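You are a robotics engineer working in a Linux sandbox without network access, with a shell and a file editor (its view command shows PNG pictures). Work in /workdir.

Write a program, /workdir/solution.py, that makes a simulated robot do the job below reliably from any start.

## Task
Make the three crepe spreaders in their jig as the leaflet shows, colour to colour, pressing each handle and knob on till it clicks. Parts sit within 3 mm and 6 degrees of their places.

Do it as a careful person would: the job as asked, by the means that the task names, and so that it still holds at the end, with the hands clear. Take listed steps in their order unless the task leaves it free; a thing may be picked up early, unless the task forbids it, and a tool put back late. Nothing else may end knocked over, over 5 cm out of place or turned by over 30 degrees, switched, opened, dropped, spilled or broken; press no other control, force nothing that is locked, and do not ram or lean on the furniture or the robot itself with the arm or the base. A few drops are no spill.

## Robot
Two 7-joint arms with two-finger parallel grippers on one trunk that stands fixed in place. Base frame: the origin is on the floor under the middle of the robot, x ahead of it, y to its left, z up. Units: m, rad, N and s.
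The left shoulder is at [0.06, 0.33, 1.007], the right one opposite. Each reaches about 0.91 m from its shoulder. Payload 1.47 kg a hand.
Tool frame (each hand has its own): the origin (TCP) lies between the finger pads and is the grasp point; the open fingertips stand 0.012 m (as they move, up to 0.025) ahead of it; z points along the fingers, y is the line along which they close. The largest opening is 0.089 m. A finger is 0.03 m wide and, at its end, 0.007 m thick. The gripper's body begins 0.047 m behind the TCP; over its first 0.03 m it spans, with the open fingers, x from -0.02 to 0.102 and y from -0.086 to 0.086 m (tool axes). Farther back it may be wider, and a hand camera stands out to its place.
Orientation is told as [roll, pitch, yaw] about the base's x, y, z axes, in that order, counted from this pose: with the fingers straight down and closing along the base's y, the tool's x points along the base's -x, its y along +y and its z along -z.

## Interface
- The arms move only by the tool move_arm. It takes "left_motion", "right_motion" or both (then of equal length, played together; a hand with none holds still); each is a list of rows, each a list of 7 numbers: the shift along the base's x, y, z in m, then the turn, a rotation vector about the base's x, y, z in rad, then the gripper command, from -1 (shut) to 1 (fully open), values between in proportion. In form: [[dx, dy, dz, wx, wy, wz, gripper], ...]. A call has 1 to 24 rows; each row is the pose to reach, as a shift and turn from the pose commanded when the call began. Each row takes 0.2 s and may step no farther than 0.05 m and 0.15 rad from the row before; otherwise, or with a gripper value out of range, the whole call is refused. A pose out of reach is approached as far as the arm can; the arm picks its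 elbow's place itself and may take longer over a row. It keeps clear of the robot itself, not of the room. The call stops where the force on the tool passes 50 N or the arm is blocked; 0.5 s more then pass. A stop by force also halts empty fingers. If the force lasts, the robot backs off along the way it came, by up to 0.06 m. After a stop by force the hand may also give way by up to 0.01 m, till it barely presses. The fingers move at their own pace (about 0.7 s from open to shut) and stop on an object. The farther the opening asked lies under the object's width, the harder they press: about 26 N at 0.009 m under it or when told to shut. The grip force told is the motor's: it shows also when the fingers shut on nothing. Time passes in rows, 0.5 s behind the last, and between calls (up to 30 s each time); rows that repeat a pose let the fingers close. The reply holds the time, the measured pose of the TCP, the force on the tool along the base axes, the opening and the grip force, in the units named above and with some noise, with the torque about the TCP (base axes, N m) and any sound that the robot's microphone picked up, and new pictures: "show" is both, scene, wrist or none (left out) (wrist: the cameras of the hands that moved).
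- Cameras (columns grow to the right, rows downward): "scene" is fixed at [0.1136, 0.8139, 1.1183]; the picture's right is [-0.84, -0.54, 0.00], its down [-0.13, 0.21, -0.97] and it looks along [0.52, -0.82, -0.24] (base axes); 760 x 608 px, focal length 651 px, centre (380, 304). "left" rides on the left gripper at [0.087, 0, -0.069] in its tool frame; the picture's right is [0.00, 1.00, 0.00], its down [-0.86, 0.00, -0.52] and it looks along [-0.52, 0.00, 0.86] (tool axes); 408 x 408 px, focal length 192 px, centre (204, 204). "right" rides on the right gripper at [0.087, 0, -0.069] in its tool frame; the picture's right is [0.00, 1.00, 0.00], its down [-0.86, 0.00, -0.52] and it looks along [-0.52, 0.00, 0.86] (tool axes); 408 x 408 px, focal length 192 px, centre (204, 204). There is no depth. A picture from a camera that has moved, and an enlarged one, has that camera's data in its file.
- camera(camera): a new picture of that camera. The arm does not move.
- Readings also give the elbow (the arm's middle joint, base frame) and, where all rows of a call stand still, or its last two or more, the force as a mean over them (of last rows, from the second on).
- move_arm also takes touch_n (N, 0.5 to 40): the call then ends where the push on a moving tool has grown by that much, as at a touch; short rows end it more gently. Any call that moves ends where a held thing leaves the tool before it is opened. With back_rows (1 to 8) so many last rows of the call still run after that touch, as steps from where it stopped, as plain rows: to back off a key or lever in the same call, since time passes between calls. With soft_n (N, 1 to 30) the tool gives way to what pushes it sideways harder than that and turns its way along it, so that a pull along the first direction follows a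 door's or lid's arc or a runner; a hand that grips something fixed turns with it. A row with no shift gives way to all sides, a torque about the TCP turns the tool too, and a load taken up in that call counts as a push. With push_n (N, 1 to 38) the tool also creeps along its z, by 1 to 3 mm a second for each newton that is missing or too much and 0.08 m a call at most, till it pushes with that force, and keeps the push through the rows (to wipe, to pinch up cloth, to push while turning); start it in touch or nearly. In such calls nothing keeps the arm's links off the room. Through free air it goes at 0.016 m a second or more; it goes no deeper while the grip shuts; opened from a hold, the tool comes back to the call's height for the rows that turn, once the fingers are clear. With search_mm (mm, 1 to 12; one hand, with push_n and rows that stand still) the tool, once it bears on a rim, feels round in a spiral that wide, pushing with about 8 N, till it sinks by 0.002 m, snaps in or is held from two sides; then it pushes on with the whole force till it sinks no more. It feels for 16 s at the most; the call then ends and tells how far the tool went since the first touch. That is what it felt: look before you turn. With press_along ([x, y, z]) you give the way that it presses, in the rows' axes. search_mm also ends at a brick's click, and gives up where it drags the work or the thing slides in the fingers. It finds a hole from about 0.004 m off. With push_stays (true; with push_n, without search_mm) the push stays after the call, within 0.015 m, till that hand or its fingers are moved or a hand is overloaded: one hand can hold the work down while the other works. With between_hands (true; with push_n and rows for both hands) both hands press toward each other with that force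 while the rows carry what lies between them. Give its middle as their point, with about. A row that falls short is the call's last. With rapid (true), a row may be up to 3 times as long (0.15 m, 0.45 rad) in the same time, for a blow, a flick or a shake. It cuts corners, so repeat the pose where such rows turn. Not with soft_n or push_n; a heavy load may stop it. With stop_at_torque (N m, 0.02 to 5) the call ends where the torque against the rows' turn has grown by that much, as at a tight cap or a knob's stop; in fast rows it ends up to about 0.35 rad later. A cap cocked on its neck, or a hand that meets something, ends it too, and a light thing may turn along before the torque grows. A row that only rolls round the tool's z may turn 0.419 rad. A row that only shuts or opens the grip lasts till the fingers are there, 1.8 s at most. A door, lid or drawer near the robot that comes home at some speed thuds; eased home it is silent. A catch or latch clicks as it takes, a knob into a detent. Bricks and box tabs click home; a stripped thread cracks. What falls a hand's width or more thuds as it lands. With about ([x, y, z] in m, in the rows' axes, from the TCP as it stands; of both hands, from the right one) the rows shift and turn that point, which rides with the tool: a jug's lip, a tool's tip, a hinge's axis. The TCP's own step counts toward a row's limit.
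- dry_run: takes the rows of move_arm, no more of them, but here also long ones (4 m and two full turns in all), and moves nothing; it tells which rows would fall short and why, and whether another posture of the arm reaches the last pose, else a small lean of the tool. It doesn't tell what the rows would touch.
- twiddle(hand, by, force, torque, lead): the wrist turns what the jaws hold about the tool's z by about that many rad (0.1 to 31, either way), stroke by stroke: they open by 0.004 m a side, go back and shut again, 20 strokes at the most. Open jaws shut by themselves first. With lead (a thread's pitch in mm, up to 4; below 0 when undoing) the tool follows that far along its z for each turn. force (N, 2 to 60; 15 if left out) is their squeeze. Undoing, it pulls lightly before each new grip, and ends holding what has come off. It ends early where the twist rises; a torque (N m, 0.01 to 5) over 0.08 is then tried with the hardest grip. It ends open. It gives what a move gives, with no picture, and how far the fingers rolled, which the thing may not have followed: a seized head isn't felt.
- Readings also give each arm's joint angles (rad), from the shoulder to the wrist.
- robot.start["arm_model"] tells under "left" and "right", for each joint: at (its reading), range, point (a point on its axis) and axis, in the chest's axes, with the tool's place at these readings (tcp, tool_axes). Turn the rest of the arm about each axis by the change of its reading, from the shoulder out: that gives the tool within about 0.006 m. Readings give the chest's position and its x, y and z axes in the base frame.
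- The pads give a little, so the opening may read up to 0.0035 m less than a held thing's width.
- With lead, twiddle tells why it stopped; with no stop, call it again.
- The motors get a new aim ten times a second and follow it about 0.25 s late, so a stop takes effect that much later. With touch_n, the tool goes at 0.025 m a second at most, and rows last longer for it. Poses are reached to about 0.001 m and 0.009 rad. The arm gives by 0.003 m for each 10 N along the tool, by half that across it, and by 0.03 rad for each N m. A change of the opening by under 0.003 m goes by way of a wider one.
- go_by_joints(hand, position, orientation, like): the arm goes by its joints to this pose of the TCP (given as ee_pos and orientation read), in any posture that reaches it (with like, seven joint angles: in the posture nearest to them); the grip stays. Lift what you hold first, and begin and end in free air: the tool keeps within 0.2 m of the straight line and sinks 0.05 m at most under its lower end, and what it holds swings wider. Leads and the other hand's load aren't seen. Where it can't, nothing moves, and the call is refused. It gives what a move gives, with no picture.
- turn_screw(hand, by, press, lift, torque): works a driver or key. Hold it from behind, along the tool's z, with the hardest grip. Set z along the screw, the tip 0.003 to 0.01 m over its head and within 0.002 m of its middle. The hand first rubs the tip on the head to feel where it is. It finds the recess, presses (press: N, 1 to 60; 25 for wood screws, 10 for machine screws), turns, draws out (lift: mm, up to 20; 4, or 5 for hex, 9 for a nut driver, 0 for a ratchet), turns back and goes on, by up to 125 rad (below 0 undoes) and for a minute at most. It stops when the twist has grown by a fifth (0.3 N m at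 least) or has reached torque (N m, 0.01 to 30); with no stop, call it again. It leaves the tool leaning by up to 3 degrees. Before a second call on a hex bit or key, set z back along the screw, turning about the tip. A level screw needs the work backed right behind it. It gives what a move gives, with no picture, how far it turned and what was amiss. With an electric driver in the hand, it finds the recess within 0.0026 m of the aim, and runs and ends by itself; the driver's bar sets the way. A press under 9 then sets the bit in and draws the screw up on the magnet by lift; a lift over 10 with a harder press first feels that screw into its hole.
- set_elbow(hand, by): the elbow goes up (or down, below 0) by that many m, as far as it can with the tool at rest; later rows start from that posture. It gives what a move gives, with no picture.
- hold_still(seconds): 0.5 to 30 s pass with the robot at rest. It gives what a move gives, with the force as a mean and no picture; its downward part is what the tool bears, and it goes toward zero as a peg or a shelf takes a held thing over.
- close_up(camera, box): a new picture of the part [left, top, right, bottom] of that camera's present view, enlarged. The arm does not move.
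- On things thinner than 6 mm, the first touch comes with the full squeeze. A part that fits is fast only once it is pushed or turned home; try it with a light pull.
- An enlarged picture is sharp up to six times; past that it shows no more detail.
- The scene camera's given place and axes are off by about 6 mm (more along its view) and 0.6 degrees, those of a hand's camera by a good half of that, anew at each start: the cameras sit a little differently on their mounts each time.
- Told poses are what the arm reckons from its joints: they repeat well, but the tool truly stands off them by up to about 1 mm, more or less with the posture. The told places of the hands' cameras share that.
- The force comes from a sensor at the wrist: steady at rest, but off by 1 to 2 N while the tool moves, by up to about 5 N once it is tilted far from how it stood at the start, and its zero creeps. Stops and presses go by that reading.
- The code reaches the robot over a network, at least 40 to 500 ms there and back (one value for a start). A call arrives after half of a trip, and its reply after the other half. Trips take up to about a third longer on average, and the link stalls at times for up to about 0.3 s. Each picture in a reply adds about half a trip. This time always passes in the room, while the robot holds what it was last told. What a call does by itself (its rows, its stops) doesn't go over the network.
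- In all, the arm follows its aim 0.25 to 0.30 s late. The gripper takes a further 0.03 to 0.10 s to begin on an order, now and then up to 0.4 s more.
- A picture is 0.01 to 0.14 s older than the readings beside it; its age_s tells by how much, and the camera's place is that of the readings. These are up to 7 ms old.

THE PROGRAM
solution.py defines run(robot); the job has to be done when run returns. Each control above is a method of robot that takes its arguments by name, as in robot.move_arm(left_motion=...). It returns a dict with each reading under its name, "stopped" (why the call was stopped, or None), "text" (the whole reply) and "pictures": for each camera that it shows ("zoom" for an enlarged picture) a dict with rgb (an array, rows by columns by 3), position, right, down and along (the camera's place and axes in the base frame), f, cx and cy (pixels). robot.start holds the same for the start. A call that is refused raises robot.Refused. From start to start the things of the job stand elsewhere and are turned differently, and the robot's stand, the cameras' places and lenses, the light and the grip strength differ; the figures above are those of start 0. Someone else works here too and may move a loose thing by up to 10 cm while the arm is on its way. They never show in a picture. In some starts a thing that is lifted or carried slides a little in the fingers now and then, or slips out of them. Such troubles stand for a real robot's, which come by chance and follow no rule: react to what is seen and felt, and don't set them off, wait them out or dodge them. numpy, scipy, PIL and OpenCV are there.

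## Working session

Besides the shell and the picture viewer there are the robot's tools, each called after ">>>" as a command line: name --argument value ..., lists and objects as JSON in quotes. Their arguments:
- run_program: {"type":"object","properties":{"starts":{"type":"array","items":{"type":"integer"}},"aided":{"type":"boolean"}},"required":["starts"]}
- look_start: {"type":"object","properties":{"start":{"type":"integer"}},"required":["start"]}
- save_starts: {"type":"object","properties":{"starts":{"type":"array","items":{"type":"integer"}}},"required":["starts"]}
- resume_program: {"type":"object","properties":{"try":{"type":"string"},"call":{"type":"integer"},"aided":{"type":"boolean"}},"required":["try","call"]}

Start 0 reads:
time: 0.0
left_ee_pos: [0.385, 0.0718, 1.0708]
left_orientation: [0.0, -0.002, 0.002]
left_ft_force: [0.0, 0.0, 0.0]
left_wrist_torque: [0.0, 0.0, 0.0]
left_width: 0.0888
left_grasp_force: 0.0
left_joint angles: [0.696, -0.216, -0.023, 1.972, -0.005, 1.386, -2.464]
left_elbow: [0.0521, 0.3388, 1.3041]
right_ee_pos: [0.2288, -0.5707, 1.0309]
right_orientation: [0.0, -0.002, -0.002]
right_ft_force: [0.0, 0.0, 0.0]
right_wrist_torque: [0.0, 0.0, 0.0]
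right_width: 0.0888
right_grasp_force: 0.1
right_joint angles: [-1.007, -0.642, 0.035, 2.423, 0.023, 1.361, 2.159]
right_elbow: [-0.0101, -0.2161, 1.273]
chest position: [-0.0001, 0.0002, 1.0071]
chest axes: [[1.0, 0.0004, 0.0], [-0.0004, 1.0, 0.0], [0.0, 0.0, 1.0]]
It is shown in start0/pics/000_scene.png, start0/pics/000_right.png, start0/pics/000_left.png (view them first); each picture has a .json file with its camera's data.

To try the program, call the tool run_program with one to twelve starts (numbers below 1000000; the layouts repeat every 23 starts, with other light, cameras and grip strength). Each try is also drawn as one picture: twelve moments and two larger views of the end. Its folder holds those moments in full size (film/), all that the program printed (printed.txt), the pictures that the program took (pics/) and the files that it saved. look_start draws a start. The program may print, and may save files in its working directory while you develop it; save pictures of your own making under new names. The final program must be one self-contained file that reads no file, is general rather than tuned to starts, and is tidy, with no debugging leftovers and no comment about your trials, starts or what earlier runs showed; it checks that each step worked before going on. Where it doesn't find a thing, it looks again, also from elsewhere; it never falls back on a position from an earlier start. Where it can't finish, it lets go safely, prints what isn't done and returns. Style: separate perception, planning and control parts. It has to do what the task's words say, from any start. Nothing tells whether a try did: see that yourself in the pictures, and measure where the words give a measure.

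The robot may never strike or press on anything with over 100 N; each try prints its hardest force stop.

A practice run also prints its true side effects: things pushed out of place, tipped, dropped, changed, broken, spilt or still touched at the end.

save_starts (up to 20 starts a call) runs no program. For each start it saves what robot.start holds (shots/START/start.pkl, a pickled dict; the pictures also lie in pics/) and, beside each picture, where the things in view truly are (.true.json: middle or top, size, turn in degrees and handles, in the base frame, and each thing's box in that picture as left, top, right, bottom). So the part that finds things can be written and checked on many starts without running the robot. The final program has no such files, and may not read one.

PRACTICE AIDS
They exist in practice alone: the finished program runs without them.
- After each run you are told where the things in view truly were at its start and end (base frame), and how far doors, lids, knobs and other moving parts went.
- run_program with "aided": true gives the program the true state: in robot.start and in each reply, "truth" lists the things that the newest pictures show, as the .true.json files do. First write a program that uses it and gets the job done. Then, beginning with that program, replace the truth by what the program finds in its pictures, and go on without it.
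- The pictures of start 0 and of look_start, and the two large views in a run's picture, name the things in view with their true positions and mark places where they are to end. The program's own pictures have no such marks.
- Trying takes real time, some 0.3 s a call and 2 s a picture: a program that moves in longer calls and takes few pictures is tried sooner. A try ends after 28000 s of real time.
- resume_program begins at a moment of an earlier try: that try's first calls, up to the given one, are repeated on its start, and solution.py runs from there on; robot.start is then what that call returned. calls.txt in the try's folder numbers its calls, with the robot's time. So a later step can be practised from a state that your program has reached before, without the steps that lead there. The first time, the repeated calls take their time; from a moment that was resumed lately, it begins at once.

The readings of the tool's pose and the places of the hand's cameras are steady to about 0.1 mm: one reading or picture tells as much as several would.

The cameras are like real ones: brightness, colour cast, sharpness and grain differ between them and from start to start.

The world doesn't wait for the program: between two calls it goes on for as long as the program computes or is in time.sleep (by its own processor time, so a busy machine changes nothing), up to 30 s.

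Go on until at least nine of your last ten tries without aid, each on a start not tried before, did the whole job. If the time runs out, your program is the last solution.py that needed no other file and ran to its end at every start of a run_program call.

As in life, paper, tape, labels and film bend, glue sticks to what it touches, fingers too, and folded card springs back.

```bash
cd /workdir; ls -laR . | head -50; for f in start0/pics/*.json; do echo $f; cat $f; echo; done; nproc; free -g; python3 -V
```

```text
.:
total 16
drwxr-xr-x  4 agent agent 4096 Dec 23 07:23 .
drwxr-xr-x 22 root  root  4096 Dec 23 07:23 ..
drwxr-xr-x  2 agent agent 4096 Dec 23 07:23 pics
drwxr-xr-x  3 agent agent 4096 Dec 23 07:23 start0

./pics:
total 8
drwxr-xr-x 2 agent agent 4096 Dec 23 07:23 .
drwxr-xr-x 4 agent agent 4096 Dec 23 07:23 ..

./start0:
total 12
drwxr-xr-x 3 agent agent 4096 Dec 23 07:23 .
drwxr-xr-x 4 agent agent 4096 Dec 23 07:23 ..
drwxr-xr-x 2 agent agent 4096 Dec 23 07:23 pics

./start0/pics:
total 1100
drwxr-xr-x 2 agent agent   4096 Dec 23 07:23 .
drwxr-xr-x 3 agent agent   4096 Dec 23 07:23 ..
-rw-r--r-- 1 agent agent    192 Jan  1  1970 000_left.json
-rw-r--r-- 1 agent agent 219503 Jan  1  1970 000_left.png
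-rw-r--r-- 1 agent agent    193 Jan  1  1970 000_right.json
-rw-r--r-- 1 agent agent 216367 Jan  1  1970 000_right.png
-rw-r--r-- 1 agent agent    198 Jan  1  1970 000_scene.json
-rw-r--r-- 1 agent agent 666790 Jan  1  1970 000_scene.png
start0/pics/000_left.json
{"position": [0.2977, 0.072, 1.14], "right": [-0.0009, 1.0, 0.0002], "down": [0.8555, 0.0006, 0.5178], "along": [0.5178, 0.0006, -0.8555], "f": 192.3, "cx": 204.0, "cy": 204.0, "age_s": 0.023}
start0/pics/000_right.json
{"position": [0.141, -0.57, 1.1002], "right": [0.0018, 1.0, 0.0008], "down": [0.8554, -0.002, 0.5179], "along": [0.5179, -0.0002, -0.8554], "f": 192.3, "cx": 204.0, "cy": 204.0, "age_s": 0.043}
start0/pics/000_scene.json
{"position": [0.1136, 0.8139, 1.1183], "right": [-0.8431, -0.5378, 0.0], "down": [-0.131, 0.2053, -0.9699], "along": [0.5216, -0.8177, -0.2435], "f": 651.2, "cx": 380.0, "cy": 304.0, "age_s": 0.105}
2
               total        used        free      shared  buff/cache   available
Mem:               3           0           3           0           0           3
Swap:              0           0           0
Python 3.13.15
```

View /workdir/start0/pics/000_scene.png

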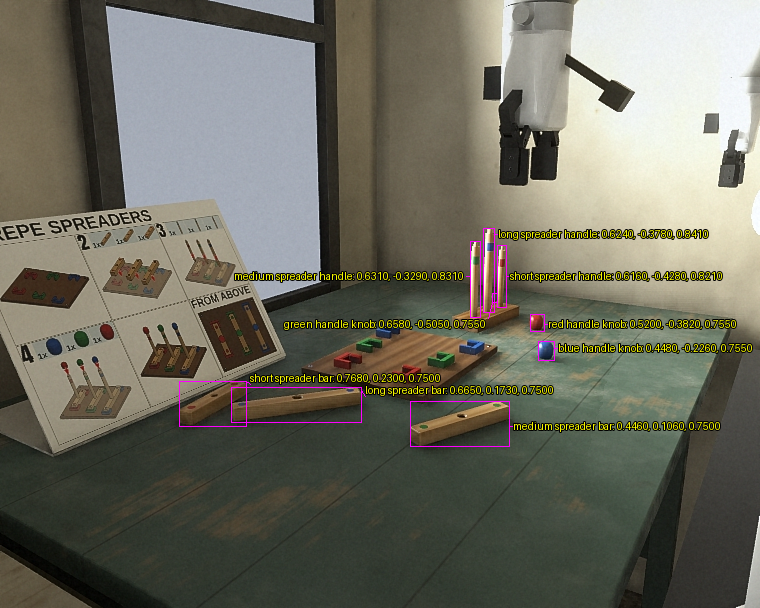

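View /workdir/start0/pics/000_left.png

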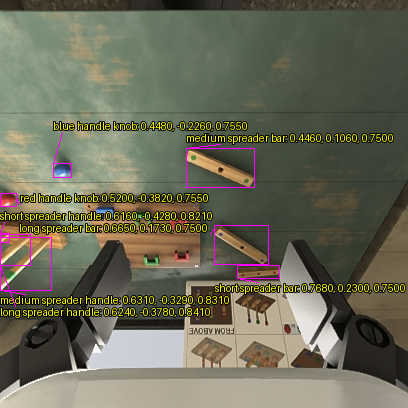

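View /workdir/start0/pics/000_right.png

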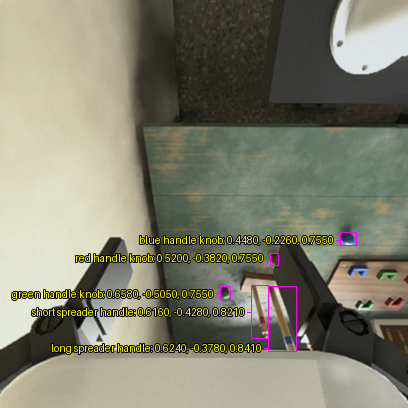

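>>> save_starts --starts '[0,1,2,3,4,5,6,7,8,9,10,11,12,13,14,15,16,17,18,19]'

```text
shots/0: start.pkl, pics/000_scene.true.json, pics/000_right.true.json, pics/000_left.true.json
shots/1: start.pkl, pics/000_scene.true.json, pics/000_right.true.json, pics/000_left.true.json
shots/2: start.pkl, pics/000_scene.true.json, pics/000_right.true.json, pics/000_left.true.json
shots/3: start.pkl, pics/000_scene.true.json, pics/000_right.true.json, pics/000_left.true.json
shots/4: start.pkl, pics/000_scene.true.json, pics/000_right.true.json, pics/000_left.true.json
shots/5: start.pkl, pics/000_scene.true.json, pics/000_right.true.json, pics/000_left.true.json
shots/6: start.pkl, pics/000_scene.true.json, pics/000_right.true.json, pics/000_left.true.json
shots/7: start.pkl, pics/000_scene.true.json, pics/000_right.true.json, pics/000_left.true.json
shots/8: start.pkl, pics/000_scene.true.json, pics/000_right.true.json, pics/000_left.true.json
shots/9: start.pkl, pics/000_scene.true.json, pics/000_right.true.json, pics/000_left.true.json
shots/10: start.pkl, pics/000_scene.true.json, pics/000_right.true.json, pics/000_left.true.json
shots/11: start.pkl, pics/000_scene.true.json, pics/000_right.true.json, pics/000_left.true.json
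shots/12: start.pkl, pics/000_scene.true.json, pics/000_right.true.json, pics/000_left.true.json
shots/13: start.pkl, pics/000_scene.true.json, pics/000_right.true.json, pics/000_left.true.json
shots/14: start.pkl, pics/000_scene.true.json, pics/000_right.true.json, pics/000_left.true.json
shots/15: start.pkl, pics/000_scene.true.json, pics/000_right.true.json, pics/000_left.true.json
shots/16: start.pkl, pics/000_scene.true.json, pics/000_right.true.json, pics/000_left.true.json
shots/17: start.pkl, pics/000_scene.true.json, pics/000_right.true.json, pics/000_left.true.json
shots/18: start.pkl, pics/000_scene.true.json, pics/000_right.true.json, pics/000_left.true.json
shots/19: start.pkl, pics/000_scene.true.json, pics/000_right.true.json, pics/000_left.true.json
```

>>> look_start --start 1

```text
time: 0.0
left_ee_pos: [0.3754, 0.1113, 1.0719]
left_orientation: [0.002, -0.002, -0.002]
left_ft_force: [0.0, 0.0, 0.0]
left_wrist_torque: [0.0, 0.0, 0.0]
left_width: 0.0889
left_grasp_force: 0.0
left_joint angles: [1.059, -0.351, -0.374, 2.065, -0.131, 1.407, -2.416]
left_elbow: [0.0499, 0.387, 1.299]
right_ee_pos: [0.5579, -0.3348, 0.9886]
right_orientation: [0.001, 0.0, -0.002]
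right_ft_force: [0.0, 0.0, 0.0]
right_wrist_torque: [0.0, 0.0, 0.0]
right_width: 0.0889
right_grasp_force: 0.0
right_joint angles: [1.854, -0.693, -1.515, 1.836, -0.702, 1.403, -2.644]
right_elbow: [0.1621, -0.4929, 1.2341]
chest position: [-0.0001, 0.0, 1.007]
chest axes: [[1.0, 0.0, 0.0], [0.0, 1.0, 0.0], [0.0, 0.0, 1.0]]
pictures: runs/002_start1/pics/000_scene.png, runs/002_start1/pics/000_right.png, runs/002_start1/pics/000_left.png
```

```bash
cd /workdir; ls; ls shots/0 shots/0/pics; cat shots/0/pics/000_scene.true.json; echo; python3 -c "
import pickle
s=pickle.load(open('shots/0/start.pkl','rb'))
for k,v in s.items():
    if k!='pictures': print(k,repr(v))
    else:
        for c,p in v.items(): print(c,{a:(b if a!='rgb' else b.shape) for a,b in p.items()})
"
```

```text
pics
runs
shots
start0
shots/0:
pics
start.pkl

shots/0/pics:
000_left.json
000_left.png
000_left.true.json
000_right.json
000_right.png
000_right.true.json
000_scene.json
000_scene.png
000_scene.true.json
{"time_s": 0.0, "things": [{"name": "short spreader bar", "centre": [0.768, 0.23, 0.75], "size": [0.022, 0.12, 0.02], "yaw": -173.0, "tilt": 0, "foot_top_z": [0.74, 0.76], "box": [179, 381, 246, 426]}, {"name": "medium spreader bar", "centre": [0.446, 0.106, 0.75], "size": [0.022, 0.15, 0.02], "yaw": -25.0, "tilt": 0, "foot_top_z": [0.74, 0.76], "box": [410, 401, 509, 446]}, {"name": "long spreader bar", "centre": [0.665, 0.173, 0.75], "size": [0.022, 0.18, 0.02], "yaw": -39.0, "tilt": 0, "foot_top_z": [0.74, 0.76], "box": [231, 387, 361, 422]}, {"name": "short spreader handle", "centre": [0.616, -0.428, 0.821], "size": [0.013, 0.013, 0.142], "yaw": -98.0, "tilt": 0, "foot_top_z": [0.75, 0.892], "box": [497, 245, 506, 307]}, {"name": "red handle knob", "centre": [0.52, -0.382, 0.755], "size":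 [0.026, 0.026, 0.029], "yaw": 130.0, "tilt": 0, "foot_top_z": [0.74, 0.769], "box": [530, 314, 544, 331]}, {"name": "medium spreader handle", "centre": [0.631, -0.329, 0.831], "size": [0.015, 0.015, 0.162], "yaw": -98.0, "tilt": 0, "foot_top_z": [0.75, 0.912], "box": [470, 241, 480, 317]}, {"name": "green handle knob", "centre": [0.658, -0.505, 0.755], "size": [0.026, 0.026, 0.029], "yaw": -175.0, "tilt": 0, "foot_top_z": [0.74, 0.769], "box": [492, 293, 497, 302]}, {"name": "long spreader handle", "centre": [0.624, -0.378, 0.841], "size": [0.017, 0.017, 0.182], "yaw": -98.0, "tilt": 0, "foot_top_z": [0.75, 0.932], "box": [483, 228, 494, 312]}, {"name": "blue handle knob", "centre": [0.448, -0.226, 0.755], "size": [0.026, 0.026, 0.029], "yaw": 148.0, "tilt": 0, "foot_top_z": [0.74, 0.769], "box": [538, 341, 554, 360]}]}
stopped None
text 'time: 0.0\nleft_ee_pos: [0.385, 0.0718, 1.0708]\nleft_orientation: [0.0, -0.002, 0.002]\nleft_ft_force: [0.0, 0.0, 0.0]\nleft_wrist_torque: [0.0, 0.0, 0.0]\nleft_width: 0.0888\nleft_grasp_force: 0.0\nleft_joint angles: [0.696, -0.216, -0.023, 1.972, -0.005, 1.386, -2.464]\nleft_elbow: [0.0521, 0.3388, 1.3041]\nright_ee_pos: [0.2288, -0.5707, 1.0309]\nright_orientation: [0.0, -0.002, -0.002]\nright_ft_force: [0.0, 0.0, 0.0]\nright_wrist_torque: [0.0, 0.0, 0.0]\nright_width: 0.0888\nright_grasp_force: 0.1\nright_joint angles: [-1.007, -0.642, 0.035, 2.423, 0.023, 1.361, 2.159]\nright_elbow: [-0.0101, -0.2161, 1.273]\nchest position: [-0.0001, 0.0002, 1.0071]\nchest axes: [[1.0, 0.0004, 0.0], [-0.0004, 1.0, 0.0], [0.0, 0.0, 1.0]]'
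time 0.0
left_ee_pos [0.385, 0.0718, 1.0708]
left_orientation [0.0, -0.002, 0.002]
left_ft_force [0.0, 0.0, 0.0]
left_wrist_torque [0.0, 0.0, 0.0]
left_width 0.0888
left_grasp_force 0.0
left_joint angles [0.696, -0.216, -0.023, 1.972, -0.005, 1.386, -2.464]
left_elbow [0.0521, 0.3388, 1.3041]
right_ee_pos [0.2288, -0.5707, 1.0309]
right_orientation [0.0, -0.002, -0.002]
right_ft_force [0.0, 0.0, 0.0]
right_wrist_torque [0.0, 0.0, 0.0]
right_width 0.0888
right_grasp_force 0.1
right_joint angles [-1.007, -0.642, 0.035, 2.423, 0.023, 1.361, 2.159]
right_elbow [-0.0101, -0.2161, 1.273]
chest position [-0.0001, 0.0002, 1.0071]
chest axes [[1.0, 0.0004, 0.0], [-0.0004, 1.0, 0.0], [0.0, 0.0, 1.0]]
scene {'position': array([0.1136, 0.8139, 1.1183]), 'right': array([-0.8431, -0.5378,  0.    ]), 'down': array([-0.131 ,  0.2053, -0.9699]), 'along': array([ 0.5216, -0.8177, -0.2435]), 'f': 651.2, 'cx': 380.0, 'cy': 304.0, 'age_s': 0.105, 'rgb': (608, 760, 3)}
right {'position': array([ 0.141 , -0.57  ,  1.1002]), 'right': array([1.8e-03, 1.0e+00, 8.0e-04]), 'down': array([ 0.8554, -0.002 ,  0.5179]), 'along': array([ 5.179e-01, -2.000e-04, -8.554e-01]), 'f': 192.3, 'cx': 204.0, 'cy': 204.0, 'age_s': 0.043, 'rgb': (408, 408, 3)}
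left {'position': array([0.2977, 0.072 , 1.14  ]), 'right': array([-9.e-04,  1.e+00,  2.e-04]), 'down': array([8.555e-01, 6.000e-04, 5.178e-01]), 'along': array([ 5.178e-01,  6.000e-04, -8.555e-01]), 'f': 192.3, 'cx': 204.0, 'cy': 204.0, 'age_s': 0.023, 'rgb': (408, 408, 3)}
arm_model {'left': {'at': [0.69691, -0.21712, -0.02217, 1.97257, -0.00489, 1.38492, -2.46423], 'range': [[-3.05433, 3.05433], [-2.02458, 2.05949], [-3.05433, 3.05433], [-0.05236, 3.15905], [-3.05433, 3.05433], [-1.65806, 3.10669], [-3.05433, 3.05433]], 'point': [[0.06, 0.33, 0.0], [0.06, 0.33, 0.0], [0.0116, 0.3705, 0.2861], [0.0517, 0.3385, 0.2974], [0.3256, 0.1192, 0.3107], [0.3256, 0.1192, 0.3107], [0.385, 0.0716, 0.2138]], 'axis': [[0.0, 0.0, -1.0], [0.6418, 0.7669, 0.0], [0.1652, -0.1382, -0.9765], [0.625, 0.7806, -0.0048], [-0.7668, 0.6151, 0.1837], [0.6258, 0.78, 0.0001], [-0.0009, 0.0006, 1.0]], 'slides': [False, False, False, False, False, False, False], 'tcp': [0.3851, 0.0715, 0.064], 'tool_axes': [[-1.0, -0.0012, -0.0009], [-0.0012, 1.0, -0.0006], [0.0009, -0.0006, -1.0]]}, 'right': {'at': [-1.0074, -0.64228, 0.03543, 2.42252, 0.02251, 1.36048, 2.15932], 'range': [[-3.05433, 3.05433], [-2.02458, 2.05949], [-3.05433, 3.05433], [-0.05236, 3.15905], [-3.05433, 3.05433], [-1.65806, 3.10669], [-3.05433, 3.05433]], 'point': [[0.06, -0.33, 0.0], [0.06, -0.33, 0.0], [-0.0337, -0.1816, 0.2346], [-0.0097, -0.2161, 0.266], [0.1862, -0.5075, 0.2705], [0.1862, -0.5075, 0.2705], [0.2284, -0.5708, 0.1736]], 'axis': [[0.0, 0.0, 1.0], [0.8454, 0.5341, 0.0], [-0.32, 0.5065, 0.8007], [0.8298, 0.5577, -0.0212], [0.542, -0.8142, -0.2081], [0.8325, 0.554, 0.0008], [0.001, -0.0001, -1.0]], 'slides': [False, False, False, False, False, False, False], 'tcp': [0.2286, -0.5708, 0.0238], 'tool_axes': [[-1.0, 0.0013,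 -0.001], [0.0013, 1.0, -0.0001], [0.001, -0.0001, -1.0]]}}
```

View /workdir/runs/002_start1/pics/000_scene.png

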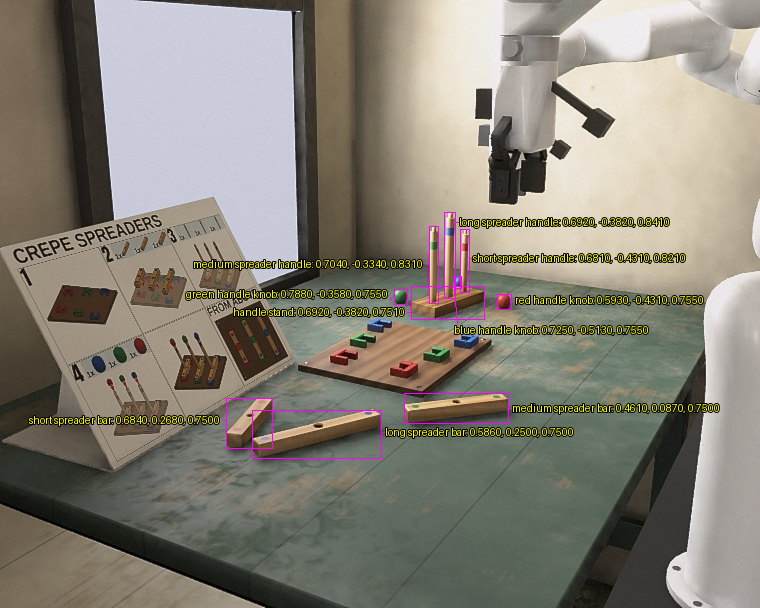

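>>> save_starts --starts '[20,21,22,23,24,25]'

```text
shots/20: start.pkl, pics/000_scene.true.json, pics/000_right.true.json, pics/000_left.true.json
shots/21: start.pkl, pics/000_scene.true.json, pics/000_right.true.json, pics/000_left.true.json
shots/22: start.pkl, pics/000_scene.true.json, pics/000_right.true.json, pics/000_left.true.json
shots/23: start.pkl, pics/000_scene.true.json, pics/000_right.true.json, pics/000_left.true.json
shots/24: start.pkl, pics/000_scene.true.json, pics/000_right.true.json, pics/000_left.true.json
shots/25: start.pkl, pics/000_scene.true.json, pics/000_right.true.json, pics/000_left.true.json
```

```bash
cd /workdir; mkdir -p dev; cat > dev/summ.py <<'E'
import json,pickle,glob,numpy as np
for s in range(26):
    T={}
    for c in ['scene','left','right']:
        for t in json.load(open(f'shots/{s}/pics/000_{c}.true.json'))['things']:
            T[t['name']]=t
    st=pickle.load(open(f'shots/{s}/start.pkl','rb'))
    print('==',s,'L',st['left_ee_pos'],'R',st['right_ee_pos'],'cam',st['pictures']['scene']['position'],st['pictures']['scene']['f'],st['pictures']['left']['f'],st['pictures']['right']['f'],st['chest position'])
    print('   ',' | '.join(f"{n.replace('spreader ','').replace('handle knob','knob')} {t['centre'][0]:.3f},{t['centre'][1]:.3f},{t['centre'][2]:.3f} {t['yaw']:.0f}" for n,t in sorted(T.items(),key=lambda a:a[0].split()[::-1])))
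    if s<3: print({n:t['size'] for n,t in T.items()})
E
python3 dev/summ.py
```

```text
== 0 L [0.385, 0.0718, 1.0708] R [0.2288, -0.5707, 1.0309] cam [0.1136 0.8139 1.1183] 651.2 192.3 192.3 [-0.0001, 0.0002, 1.0071]
    long bar 0.665,0.173,0.750 -39 | medium bar 0.446,0.106,0.750 -25 | short bar 0.768,0.230,0.750 -173 | long handle 0.624,-0.378,0.841 -98 | medium handle 0.631,-0.329,0.831 -98 | short handle 0.616,-0.428,0.821 -98 | blue knob 0.448,-0.226,0.755 148 | green knob 0.658,-0.505,0.755 -175 | red knob 0.520,-0.382,0.755 130
{'short spreader bar': [0.022, 0.12, 0.02], 'medium spreader bar': [0.022, 0.15, 0.02], 'long spreader bar': [0.022, 0.18, 0.02], 'short spreader handle': [0.013, 0.013, 0.142], 'red handle knob': [0.026, 0.026, 0.029], 'medium spreader handle': [0.015, 0.015, 0.162], 'green handle knob': [0.026, 0.026, 0.029], 'long spreader handle': [0.017, 0.017, 0.182], 'blue handle knob': [0.026, 0.026, 0.029]}
== 1 L [0.3754, 0.1113, 1.0719] R [0.5579, -0.3348, 0.9886] cam [0.0206 1.0771 1.2326] 835.2 192.3 192.3 [-0.0001, 0.0, 1.007]
    long bar 0.586,0.250,0.750 -29 | medium bar 0.461,0.087,0.750 136 | short bar 0.684,0.268,0.750 -163 | long handle 0.692,-0.382,0.841 -103 | medium handle 0.704,-0.334,0.831 -103 | short handle 0.681,-0.431,0.821 -103 | blue knob 0.725,-0.513,0.755 -143 | green knob 0.788,-0.358,0.755 28 | red knob 0.593,-0.431,0.755 -4 | handle stand 0.692,-0.382,0.751 -103
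{'short spreader bar': [0.022, 0.12, 0.02], 'medium spreader bar': [0.022, 0.15, 0.02], 'long spreader bar': [0.022, 0.18, 0.02], 'short spreader handle': [0.013, 0.013, 0.142], 'red handle knob': [0.026, 0.026, 0.029], 'medium spreader handle': [0.015, 0.015, 0.162], 'green handle knob': [0.026, 0.026, 0.029], 'long spreader handle': [0.017, 0.017, 0.182], 'blue handle knob': [0.026, 0.026, 0.029], 'handle stand': [0.16, 0.06, 0.022]}
== 2 L [0.4461, 0.1226, 1.0013] R [0.4395, -0.2407, 1.0133] cam [0.3393 1.3482 1.1299] 835.2 192.3 192.3 [-0.0, -0.0003, 1.0069]
    long bar 0.684,0.219,0.750 -48 | medium bar 0.529,0.136,0.750 152 | short bar 0.416,0.223,0.750 -158 | long handle 0.679,-0.283,0.841 -58 | medium handle 0.653,-0.241,0.831 -58 | short handle 0.706,-0.326,0.821 -58 | blue knob 0.393,-0.391,0.755 173 | green knob 0.863,-0.309,0.755 131 | red knob 0.524,-0.270,0.755 -98 | handle stand 0.679,-0.283,0.751 -58
{'short spreader bar': [0.022, 0.12, 0.02], 'medium spreader bar': [0.022, 0.15, 0.02], 'long spreader bar': [0.022, 0.18, 0.02], 'short spreader handle': [0.013, 0.013, 0.142], 'red handle knob': [0.026, 0.026, 0.029], 'medium spreader handle': [0.015, 0.015, 0.162], 'green handle knob': [0.026, 0.026, 0.029], 'long spreader handle': [0.017, 0.017, 0.182], 'blue handle knob': [0.026, 0.026, 0.029], 'handle stand': [0.16, 0.06, 0.022]}
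== 3 L [0.4106, 0.2127, 1.039] R [0.4329, -0.1645, 1.0654] cam [0.0142 0.9296 1.1565] 625.8 192.3 192.3 [0.0, 0.0, 1.007]
    long bar 0.670,0.388,0.750 -17 | medium bar 0.403,0.127,0.750 20 | short bar 0.746,0.383,0.750 -9 | long handle 0.733,-0.227,0.841 -92 | medium handle 0.735,-0.177,0.831 -92 | short handle 0.731,-0.277,0.821 -92 | blue knob 0.612,-0.251,0.755 -139 | green knob 0.581,-0.143,0.755 -154 | red knob 0.435,-0.044,0.755 138 | handle stand 0.733,-0.227,0.751 -92
== 4 L [0.4253, 0.1829, 1.0527] R [0.4389, -0.1463, 1.0008] cam [-0.0328  0.7809  1.0898] 687.9 192.3 192.3 [-0.0, 0.0, 1.007]
    long bar 0.548,0.212,0.750 94 | medium bar 0.630,0.395,0.750 -23 | short bar 0.741,0.338,0.750 9 | long handle 0.795,-0.220,0.841 -59 | medium handle 0.770,-0.177,0.831 -59 | short handle 0.821,-0.263,0.821 -59 | blue knob 0.481,0.076,0.755 53 | green knob 0.677,-0.338,0.755 101 | red knob 0.605,-0.151,0.755 -52 | handle stand 0.795,-0.220,0.751 -59
== 5 L [0.4019, 0.2289, 1.0738] R [0.4335, -0.1623, 1.0513] cam [0.1048 0.8262 1.2462] 668.5 192.3 192.3 [-0.0001, -0.0, 1.0069]
    long bar 0.672,0.415,0.750 -178 | medium bar 0.461,0.214,0.750 -13 | short bar 0.552,0.449,0.750 -44 | long handle 0.750,-0.147,0.841 -129 | medium handle 0.782,-0.108,0.831 -129 | short handle 0.719,-0.186,0.821 -129 | blue knob 0.482,-0.178,0.755 -2 | green knob 0.546,-0.160,0.755 -106 | red knob 0.716,-0.361,0.755 51 | handle stand 0.750,-0.147,0.751 -129
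== 6 L [0.4843, 0.0884, 1.0194] R [0.3709, -0.2767, 1.0912] cam [0.3282 1.2296 1.1863] 835.2 192.3 192.3 [0.0001, -0.0, 1.0069]
    long bar 0.515,0.120,0.750 -41 | medium bar 0.587,0.305,0.750 36 | short bar 0.708,0.181,0.750 -109 | long handle 0.709,-0.378,0.841 -62 | medium handle 0.685,-0.333,0.831 -62 | short handle 0.732,-0.422,0.821 -62 | blue knob 0.797,-0.141,0.755 -40 | green knob 0.527,-0.490,0.755 77 | red knob 0.485,-0.434,0.755 112
== 7 L [0.4099, 0.2141, 1.0357] R [0.4343, -0.1629, 1.0695] cam [-0.0433  0.7314  1.1481] 740.5 192.3 192.3 [0.0, -0.0001, 1.007]
    long bar 0.670,0.363,0.750 166 | medium bar 0.489,0.353,0.750 -13 | short bar 0.577,0.226,0.750 0 | long handle 0.809,-0.254,0.841 -111 | medium handle 0.827,-0.208,0.831 -111 | short handle 0.791,-0.301,0.821 -111 | blue knob 0.713,-0.410,0.755 -72 | green knob 0.483,-0.052,0.755 -38 | red knob 0.546,-0.159,0.755 169
== 8 L [0.4678, 0.1948, 0.9944] R [0.4449, -0.1263, 1.0575] cam [-0.0041  1.3214  1.2286] 835.2 192.3 192.3 [-0.0, 0.0, 1.007]
    long bar 0.386,0.225,0.750 -169 | medium bar 0.441,-0.008,0.750 155 | short bar 0.619,0.356,0.750 13 | long handle 0.658,-0.226,0.841 -95 | medium handle 0.663,-0.176,0.831 -95 | short handle 0.653,-0.276,0.821 -95 | blue knob 0.466,-0.152,0.755 37 | green knob 0.792,-0.021,0.755 -33 | red knob 0.493,-0.318,0.755 -173 | handle stand 0.658,-0.226,0.751 -95
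== 9 L [0.3987, 0.2351, 1.0594] R [0.4395, -0.1464, 1.0605] cam [0.1848 1.2292 1.4811] 835.2 192.3 192.3 [0.0, 0.0001, 1.007]
    long bar 0.586,0.296,0.750 -99 | medium bar 0.425,0.076,0.750 -54 | short bar 0.734,0.350,0.750 5 | long handle 0.728,-0.218,0.841 -58 | medium handle 0.701,-0.175,0.831 -58 | short handle 0.755,-0.260,0.821 -58 | blue knob 0.799,0.062,0.755 -180 | green knob 0.489,-0.137,0.755 45 | red knob 0.494,-0.430,0.755 -7 | handle stand 0.728,-0.218,0.751 -58
== 10 L [0.4089, 0.2154, 1.0678] R [0.4342, -0.1602, 1.0244] cam [0.1072 1.0213 1.0734] 614.2 192.3 192.3 [0.0, -0.0001, 1.007]
    long bar 0.402,0.273,0.750 11 | medium bar 0.446,-0.019,0.750 14 | short bar 0.673,0.396,0.750 169 | long handle 0.613,-0.200,0.841 -107 | medium handle 0.628,-0.152,0.831 -107 | short handle 0.599,-0.248,0.821 -107 | blue knob 0.468,-0.197,0.755 -83 | green knob 0.710,-0.370,0.755 11 | red knob 0.846,-0.206,0.755 177 | handle stand 0.613,-0.200,0.751 -107
== 11 L [0.4161, 0.2026, 1.0817] R [0.4082, -0.2181, 1.064] cam [0.4619 0.9341 1.2658] 807.0 192.3 192.3 [0.0001, -0.0002, 1.007]
    long bar 0.696,0.195,0.750 69 | medium bar 0.443,0.297,0.750 -16 | short bar 0.674,0.350,0.750 -170 | long handle 0.700,-0.265,0.841 -90 | medium handle 0.700,-0.215,0.831 -90 | short handle 0.700,-0.315,0.821 -90 | blue knob 0.813,-0.178,0.755 127 | green knob 0.629,-0.264,0.755 -100 | red knob 0.568,-0.213,0.755 97 | handle stand 0.700,-0.265,0.751 -90
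== 12 L [0.462, 0.2067, 0.9897] R [0.3754, -0.1124, 1.073] cam [0.4257 1.0852 1.2638] 659.6 192.3 192.3 [-0.0001, 0.0001, 1.0069]
    long bar 0.447,0.196,0.750 23 | medium bar 0.571,0.366,0.750 -54 | short bar 0.722,0.363,0.750 -90 | long handle 0.631,-0.148,0.841 -73 | medium handle 0.616,-0.101,0.831 -73 | short handle 0.646,-0.196,0.821 -73 | blue knob 0.410,-0.123,0.755 143 | green knob 0.522,-0.097,0.755 92 | red knob 0.846,-0.059,0.755 14 | handle stand 0.631,-0.148,0.751 -73
== 13 L [0.4271, 0.178, 1.0588] R [0.439, -0.1461, 0.9918] cam [0.0143 0.8796 1.1511] 654.9 192.3 192.3 [-0.0001, 0.0001, 1.007]
    long bar 0.668,0.354,0.750 10 | medium bar 0.361,0.316,0.750 -77 | short bar 0.404,0.195,0.750 138 | long handle 0.726,-0.162,0.841 -88 | medium handle 0.724,-0.112,0.831 -88 | short handle 0.728,-0.212,0.821 -88 | blue knob 0.516,-0.351,0.755 50 | green knob 0.611,-0.264,0.755 72 | red knob 0.424,-0.022,0.755 5 | handle stand 0.726,-0.162,0.751 -88
== 14 L [0.5026, 0.1825, 0.987] R [0.4407, -0.1395, 0.9919] cam [0.3466 0.983  1.2885] 656.7 192.3 192.3 [0.0001, 0.0, 1.0072]
    long bar 0.699,0.289,0.750 -165 | medium bar 0.530,0.228,0.750 88 | short bar 0.458,0.420,0.750 -141 | long handle 0.815,-0.212,0.841 -95 | medium handle 0.819,-0.162,0.831 -95 | short handle 0.810,-0.262,0.821 -95 | blue knob 0.739,-0.227,0.755 -177 | green knob 0.435,-0.406,0.755 -67 | red knob 0.441,-0.063,0.755 175
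== 15 L [0.5434, 0.087, 1.0033] R [0.2439, -0.5588, 1.0408] cam [-0.062   0.7054  1.1988] 835.2 192.3 192.3 [-0.0001, -0.0, 1.0069]
    long bar 0.617,0.319,0.750 23 | medium bar 0.449,0.100,0.750 -32 | short bar 0.710,0.169,0.750 -166 | long handle 0.675,-0.391,0.841 -115 | medium handle 0.696,-0.346,0.831 -115 | short handle 0.654,-0.436,0.821 -115 | blue knob 0.781,-0.399,0.755 -93 | green knob 0.520,-0.335,0.755 -139 | red knob 0.680,-0.259,0.755 -63 | leaflet 0.887,0.160,0.873 -89
== 16 L [0.4443, 0.1323, 1.0234] R [0.2543, -0.5503, 1.0174] cam [0.1948 1.2033 1.2105] 835.2 192.3 192.3 [0.0, -0.0001, 1.007]
    long bar 0.615,0.272,0.750 177 | medium bar 0.378,0.119,0.750 -83 | short bar 0.712,0.337,0.750 26 | long handle 0.683,-0.416,0.841 -100 | medium handle 0.692,-0.367,0.831 -100 | short handle 0.674,-0.466,0.821 -100 | blue knob 0.468,-0.385,0.755 155 | green knob 0.566,-0.282,0.755 0 | red knob 0.822,-0.248,0.755 123
== 17 L [0.3857, 0.2553, 1.0916] R [0.4864, -0.0869, 1.0588] cam [0.0338 0.9964 1.1063] 617.9 192.3 192.3 [-0.0001, -0.0, 1.0069]
    long bar 0.661,0.345,0.750 -67 | medium bar 0.566,0.517,0.750 -24 | short bar 0.699,0.520,0.750 166 | long handle 0.682,-0.125,0.841 -105 | medium handle 0.696,-0.076,0.831 -105 | short handle 0.669,-0.173,0.821 -105 | blue knob 0.818,-0.115,0.755 145 | green knob 0.439,-0.005,0.755 -44 | red knob 0.490,-0.167,0.755 26 | handle stand 0.682,-0.125,0.751 -105
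== 18 L [0.4283, 0.1767, 1.0535] R [0.3813, -0.0893, 1.0855] cam [0.1765 0.8129 1.2609] 696.7 192.3 192.3 [-0.0, -0.0, 1.0068]
    long bar 0.491,0.369,0.750 -157 | medium bar 0.626,0.332,0.750 -169 | short bar 0.693,0.346,0.750 -172 | long handle 0.750,-0.288,0.841 -117 | medium handle 0.772,-0.243,0.831 -117 | short handle 0.728,-0.333,0.821 -117 | blue knob 0.429,0.078,0.755 9 | green knob 0.568,-0.305,0.755 -148 | red knob 0.625,-0.255,0.755 159
== 19 L [0.3741, 0.1179, 1.0901] R [0.4011, -0.2305, 1.0885] cam [0.2551 0.8118 1.2158] 688.0 192.3 192.3 [0.0002, -0.0, 1.0071]
    long bar 0.661,0.211,0.750 96 | medium bar 0.490,0.302,0.750 21 | short bar 0.698,0.375,0.750 175 | long handle 0.732,-0.258,0.841 -119 | medium handle 0.757,-0.214,0.831 -119 | short handle 0.708,-0.302,0.821 -119 | blue knob 0.833,-0.078,0.755 140 | green knob 0.598,-0.429,0.755 -101 | red knob 0.589,-0.206,0.755 52
== 20 L [0.4564, 0.0756, 1.0462] R [0.2389, -0.5628, 1.09] cam [0.3249 0.8668 1.2999] 573.4 192.3 192.3 [0.0, -0.0001, 1.0071]
    long bar 0.370,0.013,0.750 104 | medium bar 0.408,0.162,0.750 158 | short bar 0.706,0.196,0.750 -142 | long handle 0.599,-0.381,0.841 -103 | medium handle 0.611,-0.332,0.831 -103 | short handle 0.588,-0.430,0.821 -103 | blue knob 0.911,-0.277,0.755 -30 | green knob 0.724,-0.352,0.755 61 | red knob 0.468,-0.147,0.755 70
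== 21 L [0.4262, 0.1804, 1.0257] R [0.3646, -0.1435, 1.0896] cam [0.1078 1.2253 1.4082] 835.2 192.3 192.3 [0.0, 0.0, 1.0071]
    long bar 0.648,0.327,0.750 5 | medium bar 0.532,0.303,0.750 44 | short bar 0.578,0.501,0.750 -48 | long handle 0.738,-0.218,0.841 -99 | medium handle 0.746,-0.169,0.831 -99 | short handle 0.731,-0.268,0.821 -99 | blue knob 0.536,-0.345,0.755 -157 | green knob 0.407,-0.154,0.755 148 | red knob 0.657,-0.286,0.755 82
== 22 L [0.425, 0.1831, 1.0356] R [0.3672, -0.1342, 1.0767] cam [0.0637 1.1864 1.3648] 835.2 192.3 192.3 [-0.0, 0.0, 1.0069]
    long bar 0.702,0.442,0.750 109 | medium bar 0.467,0.230,0.750 165 | short bar 0.622,0.257,0.750 50 | long handle 0.647,-0.240,0.841 -71 | medium handle 0.631,-0.193,0.831 -71 | short handle 0.664,-0.287,0.821 -71 | blue knob 0.613,-0.389,0.755 -10 | green knob 0.842,-0.173,0.755 -111 | red knob 0.439,-0.258,0.755 28 | handle stand 0.647,-0.240,0.751 -71
== 23 L [0.3855, 0.0673, 1.0748] R [0.5507, -0.3123, 1.0128] cam [0.4592 0.8903 1.1251] 781.3 192.3 192.3 [0.0002, -0.0001, 1.007]
    long bar 0.665,0.173,0.750 -39 | medium bar 0.446,0.106,0.750 -25 | short bar 0.768,0.230,0.750 -173 | long handle 0.624,-0.378,0.841 -98 | medium handle 0.631,-0.329,0.831 -98 | short handle 0.616,-0.428,0.821 -98 | blue knob 0.448,-0.226,0.755 148 | green knob 0.658,-0.505,0.755 -175 | red knob 0.520,-0.382,0.755 130 | handle stand 0.624,-0.378,0.751 -98
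== 24 L [0.3865, 0.0621, 1.0833] R [0.2288, -0.5709, 0.9916] cam [0.0558 0.7496 1.2364] 694.2 192.3 192.3 [0.0001, 0.0, 1.007]
    long bar 0.586,0.250,0.750 -29 | medium bar 0.461,0.087,0.750 136 | short bar 0.684,0.269,0.750 -163 | long handle 0.693,-0.382,0.841 -103 | medium handle 0.704,-0.333,0.831 -103 | short handle 0.681,-0.431,0.821 -103 | blue knob 0.726,-0.513,0.755 -143 | green knob 0.788,-0.358,0.755 28 | red knob 0.593,-0.431,0.755 -4
== 25 L [0.4487, 0.1115, 1.0203] R [0.2417, -0.5609, 1.0692] cam [0.4801 0.9994 1.1383] 627.3 192.3 192.3 [0.0, -0.0002, 1.0071]
    long bar 0.684,0.219,0.750 -48 | medium bar 0.529,0.136,0.750 152 | short bar 0.416,0.223,0.750 -158 | long handle 0.679,-0.283,0.841 -58 | medium handle 0.653,-0.241,0.831 -58 | short handle 0.706,-0.326,0.821 -58 | blue knob 0.393,-0.391,0.755 173 | green knob 0.863,-0.309,0.755 131 | red knob 0.524,-0.270,0.755 -98
```

```bash
cd /workdir; cat > dev/mont.py <<'E'
import sys,cv2,numpy as np
def mont(files,cols,out,scale=1.0,labels=None):
    ims=[cv2.imread(f) if isinstance(f,str) else f for f in files]
    if scale!=1: ims=[cv2.resize(i,None,fx=scale,fy=scale,interpolation=cv2.INTER_AREA if scale<1 else cv2.INTER_CUBIC) for i in ims]
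    h=max(i.shape[0] for i in ims);w=max(i.shape[1] for i in ims)
    rows=(len(ims)+cols-1)//cols
    M=np.zeros((rows*h,cols*w,3),np.uint8)
    for k,i in enumerate(ims):
        r,c=divmod(k,cols);M[r*h:r*h+i.shape[0],c*w:c*w+i.shape[1]]=i
        if labels: cv2.putText(M,str(labels[k]),(c*w+4,r*h+16),0,0.5,(0,255,255),1)
    cv2.imwrite(out,M)
if __name__=='__main__':
    mont(sys.argv[4:],int(sys.argv[2]),sys.argv[1],float(sys.argv[3]),[f.split('/')[-1][:-4] for f in sys.argv[4:]])
E
python3 -c "
import sys; sys.path.insert(0,'dev')
from mont import mont
mont([f'shots/{s}/pics/000_scene.png' for s in range(2,8)],3,'dev/m1.png',0.85,list(range(2,8)))
mont([f'shots/{s}/pics/000_scene.png' for s in range(8,14)],3,'dev/m2.png',0.85,list(range(8,14)))
mont([f'shots/{s}/pics/000_{c}.png' for s in range(2,8) for c in ['right','left']],4,'dev/m3.png',1,[s for s in range(2,8) for c in 'ab'])
"
```

```text
(no output)
```

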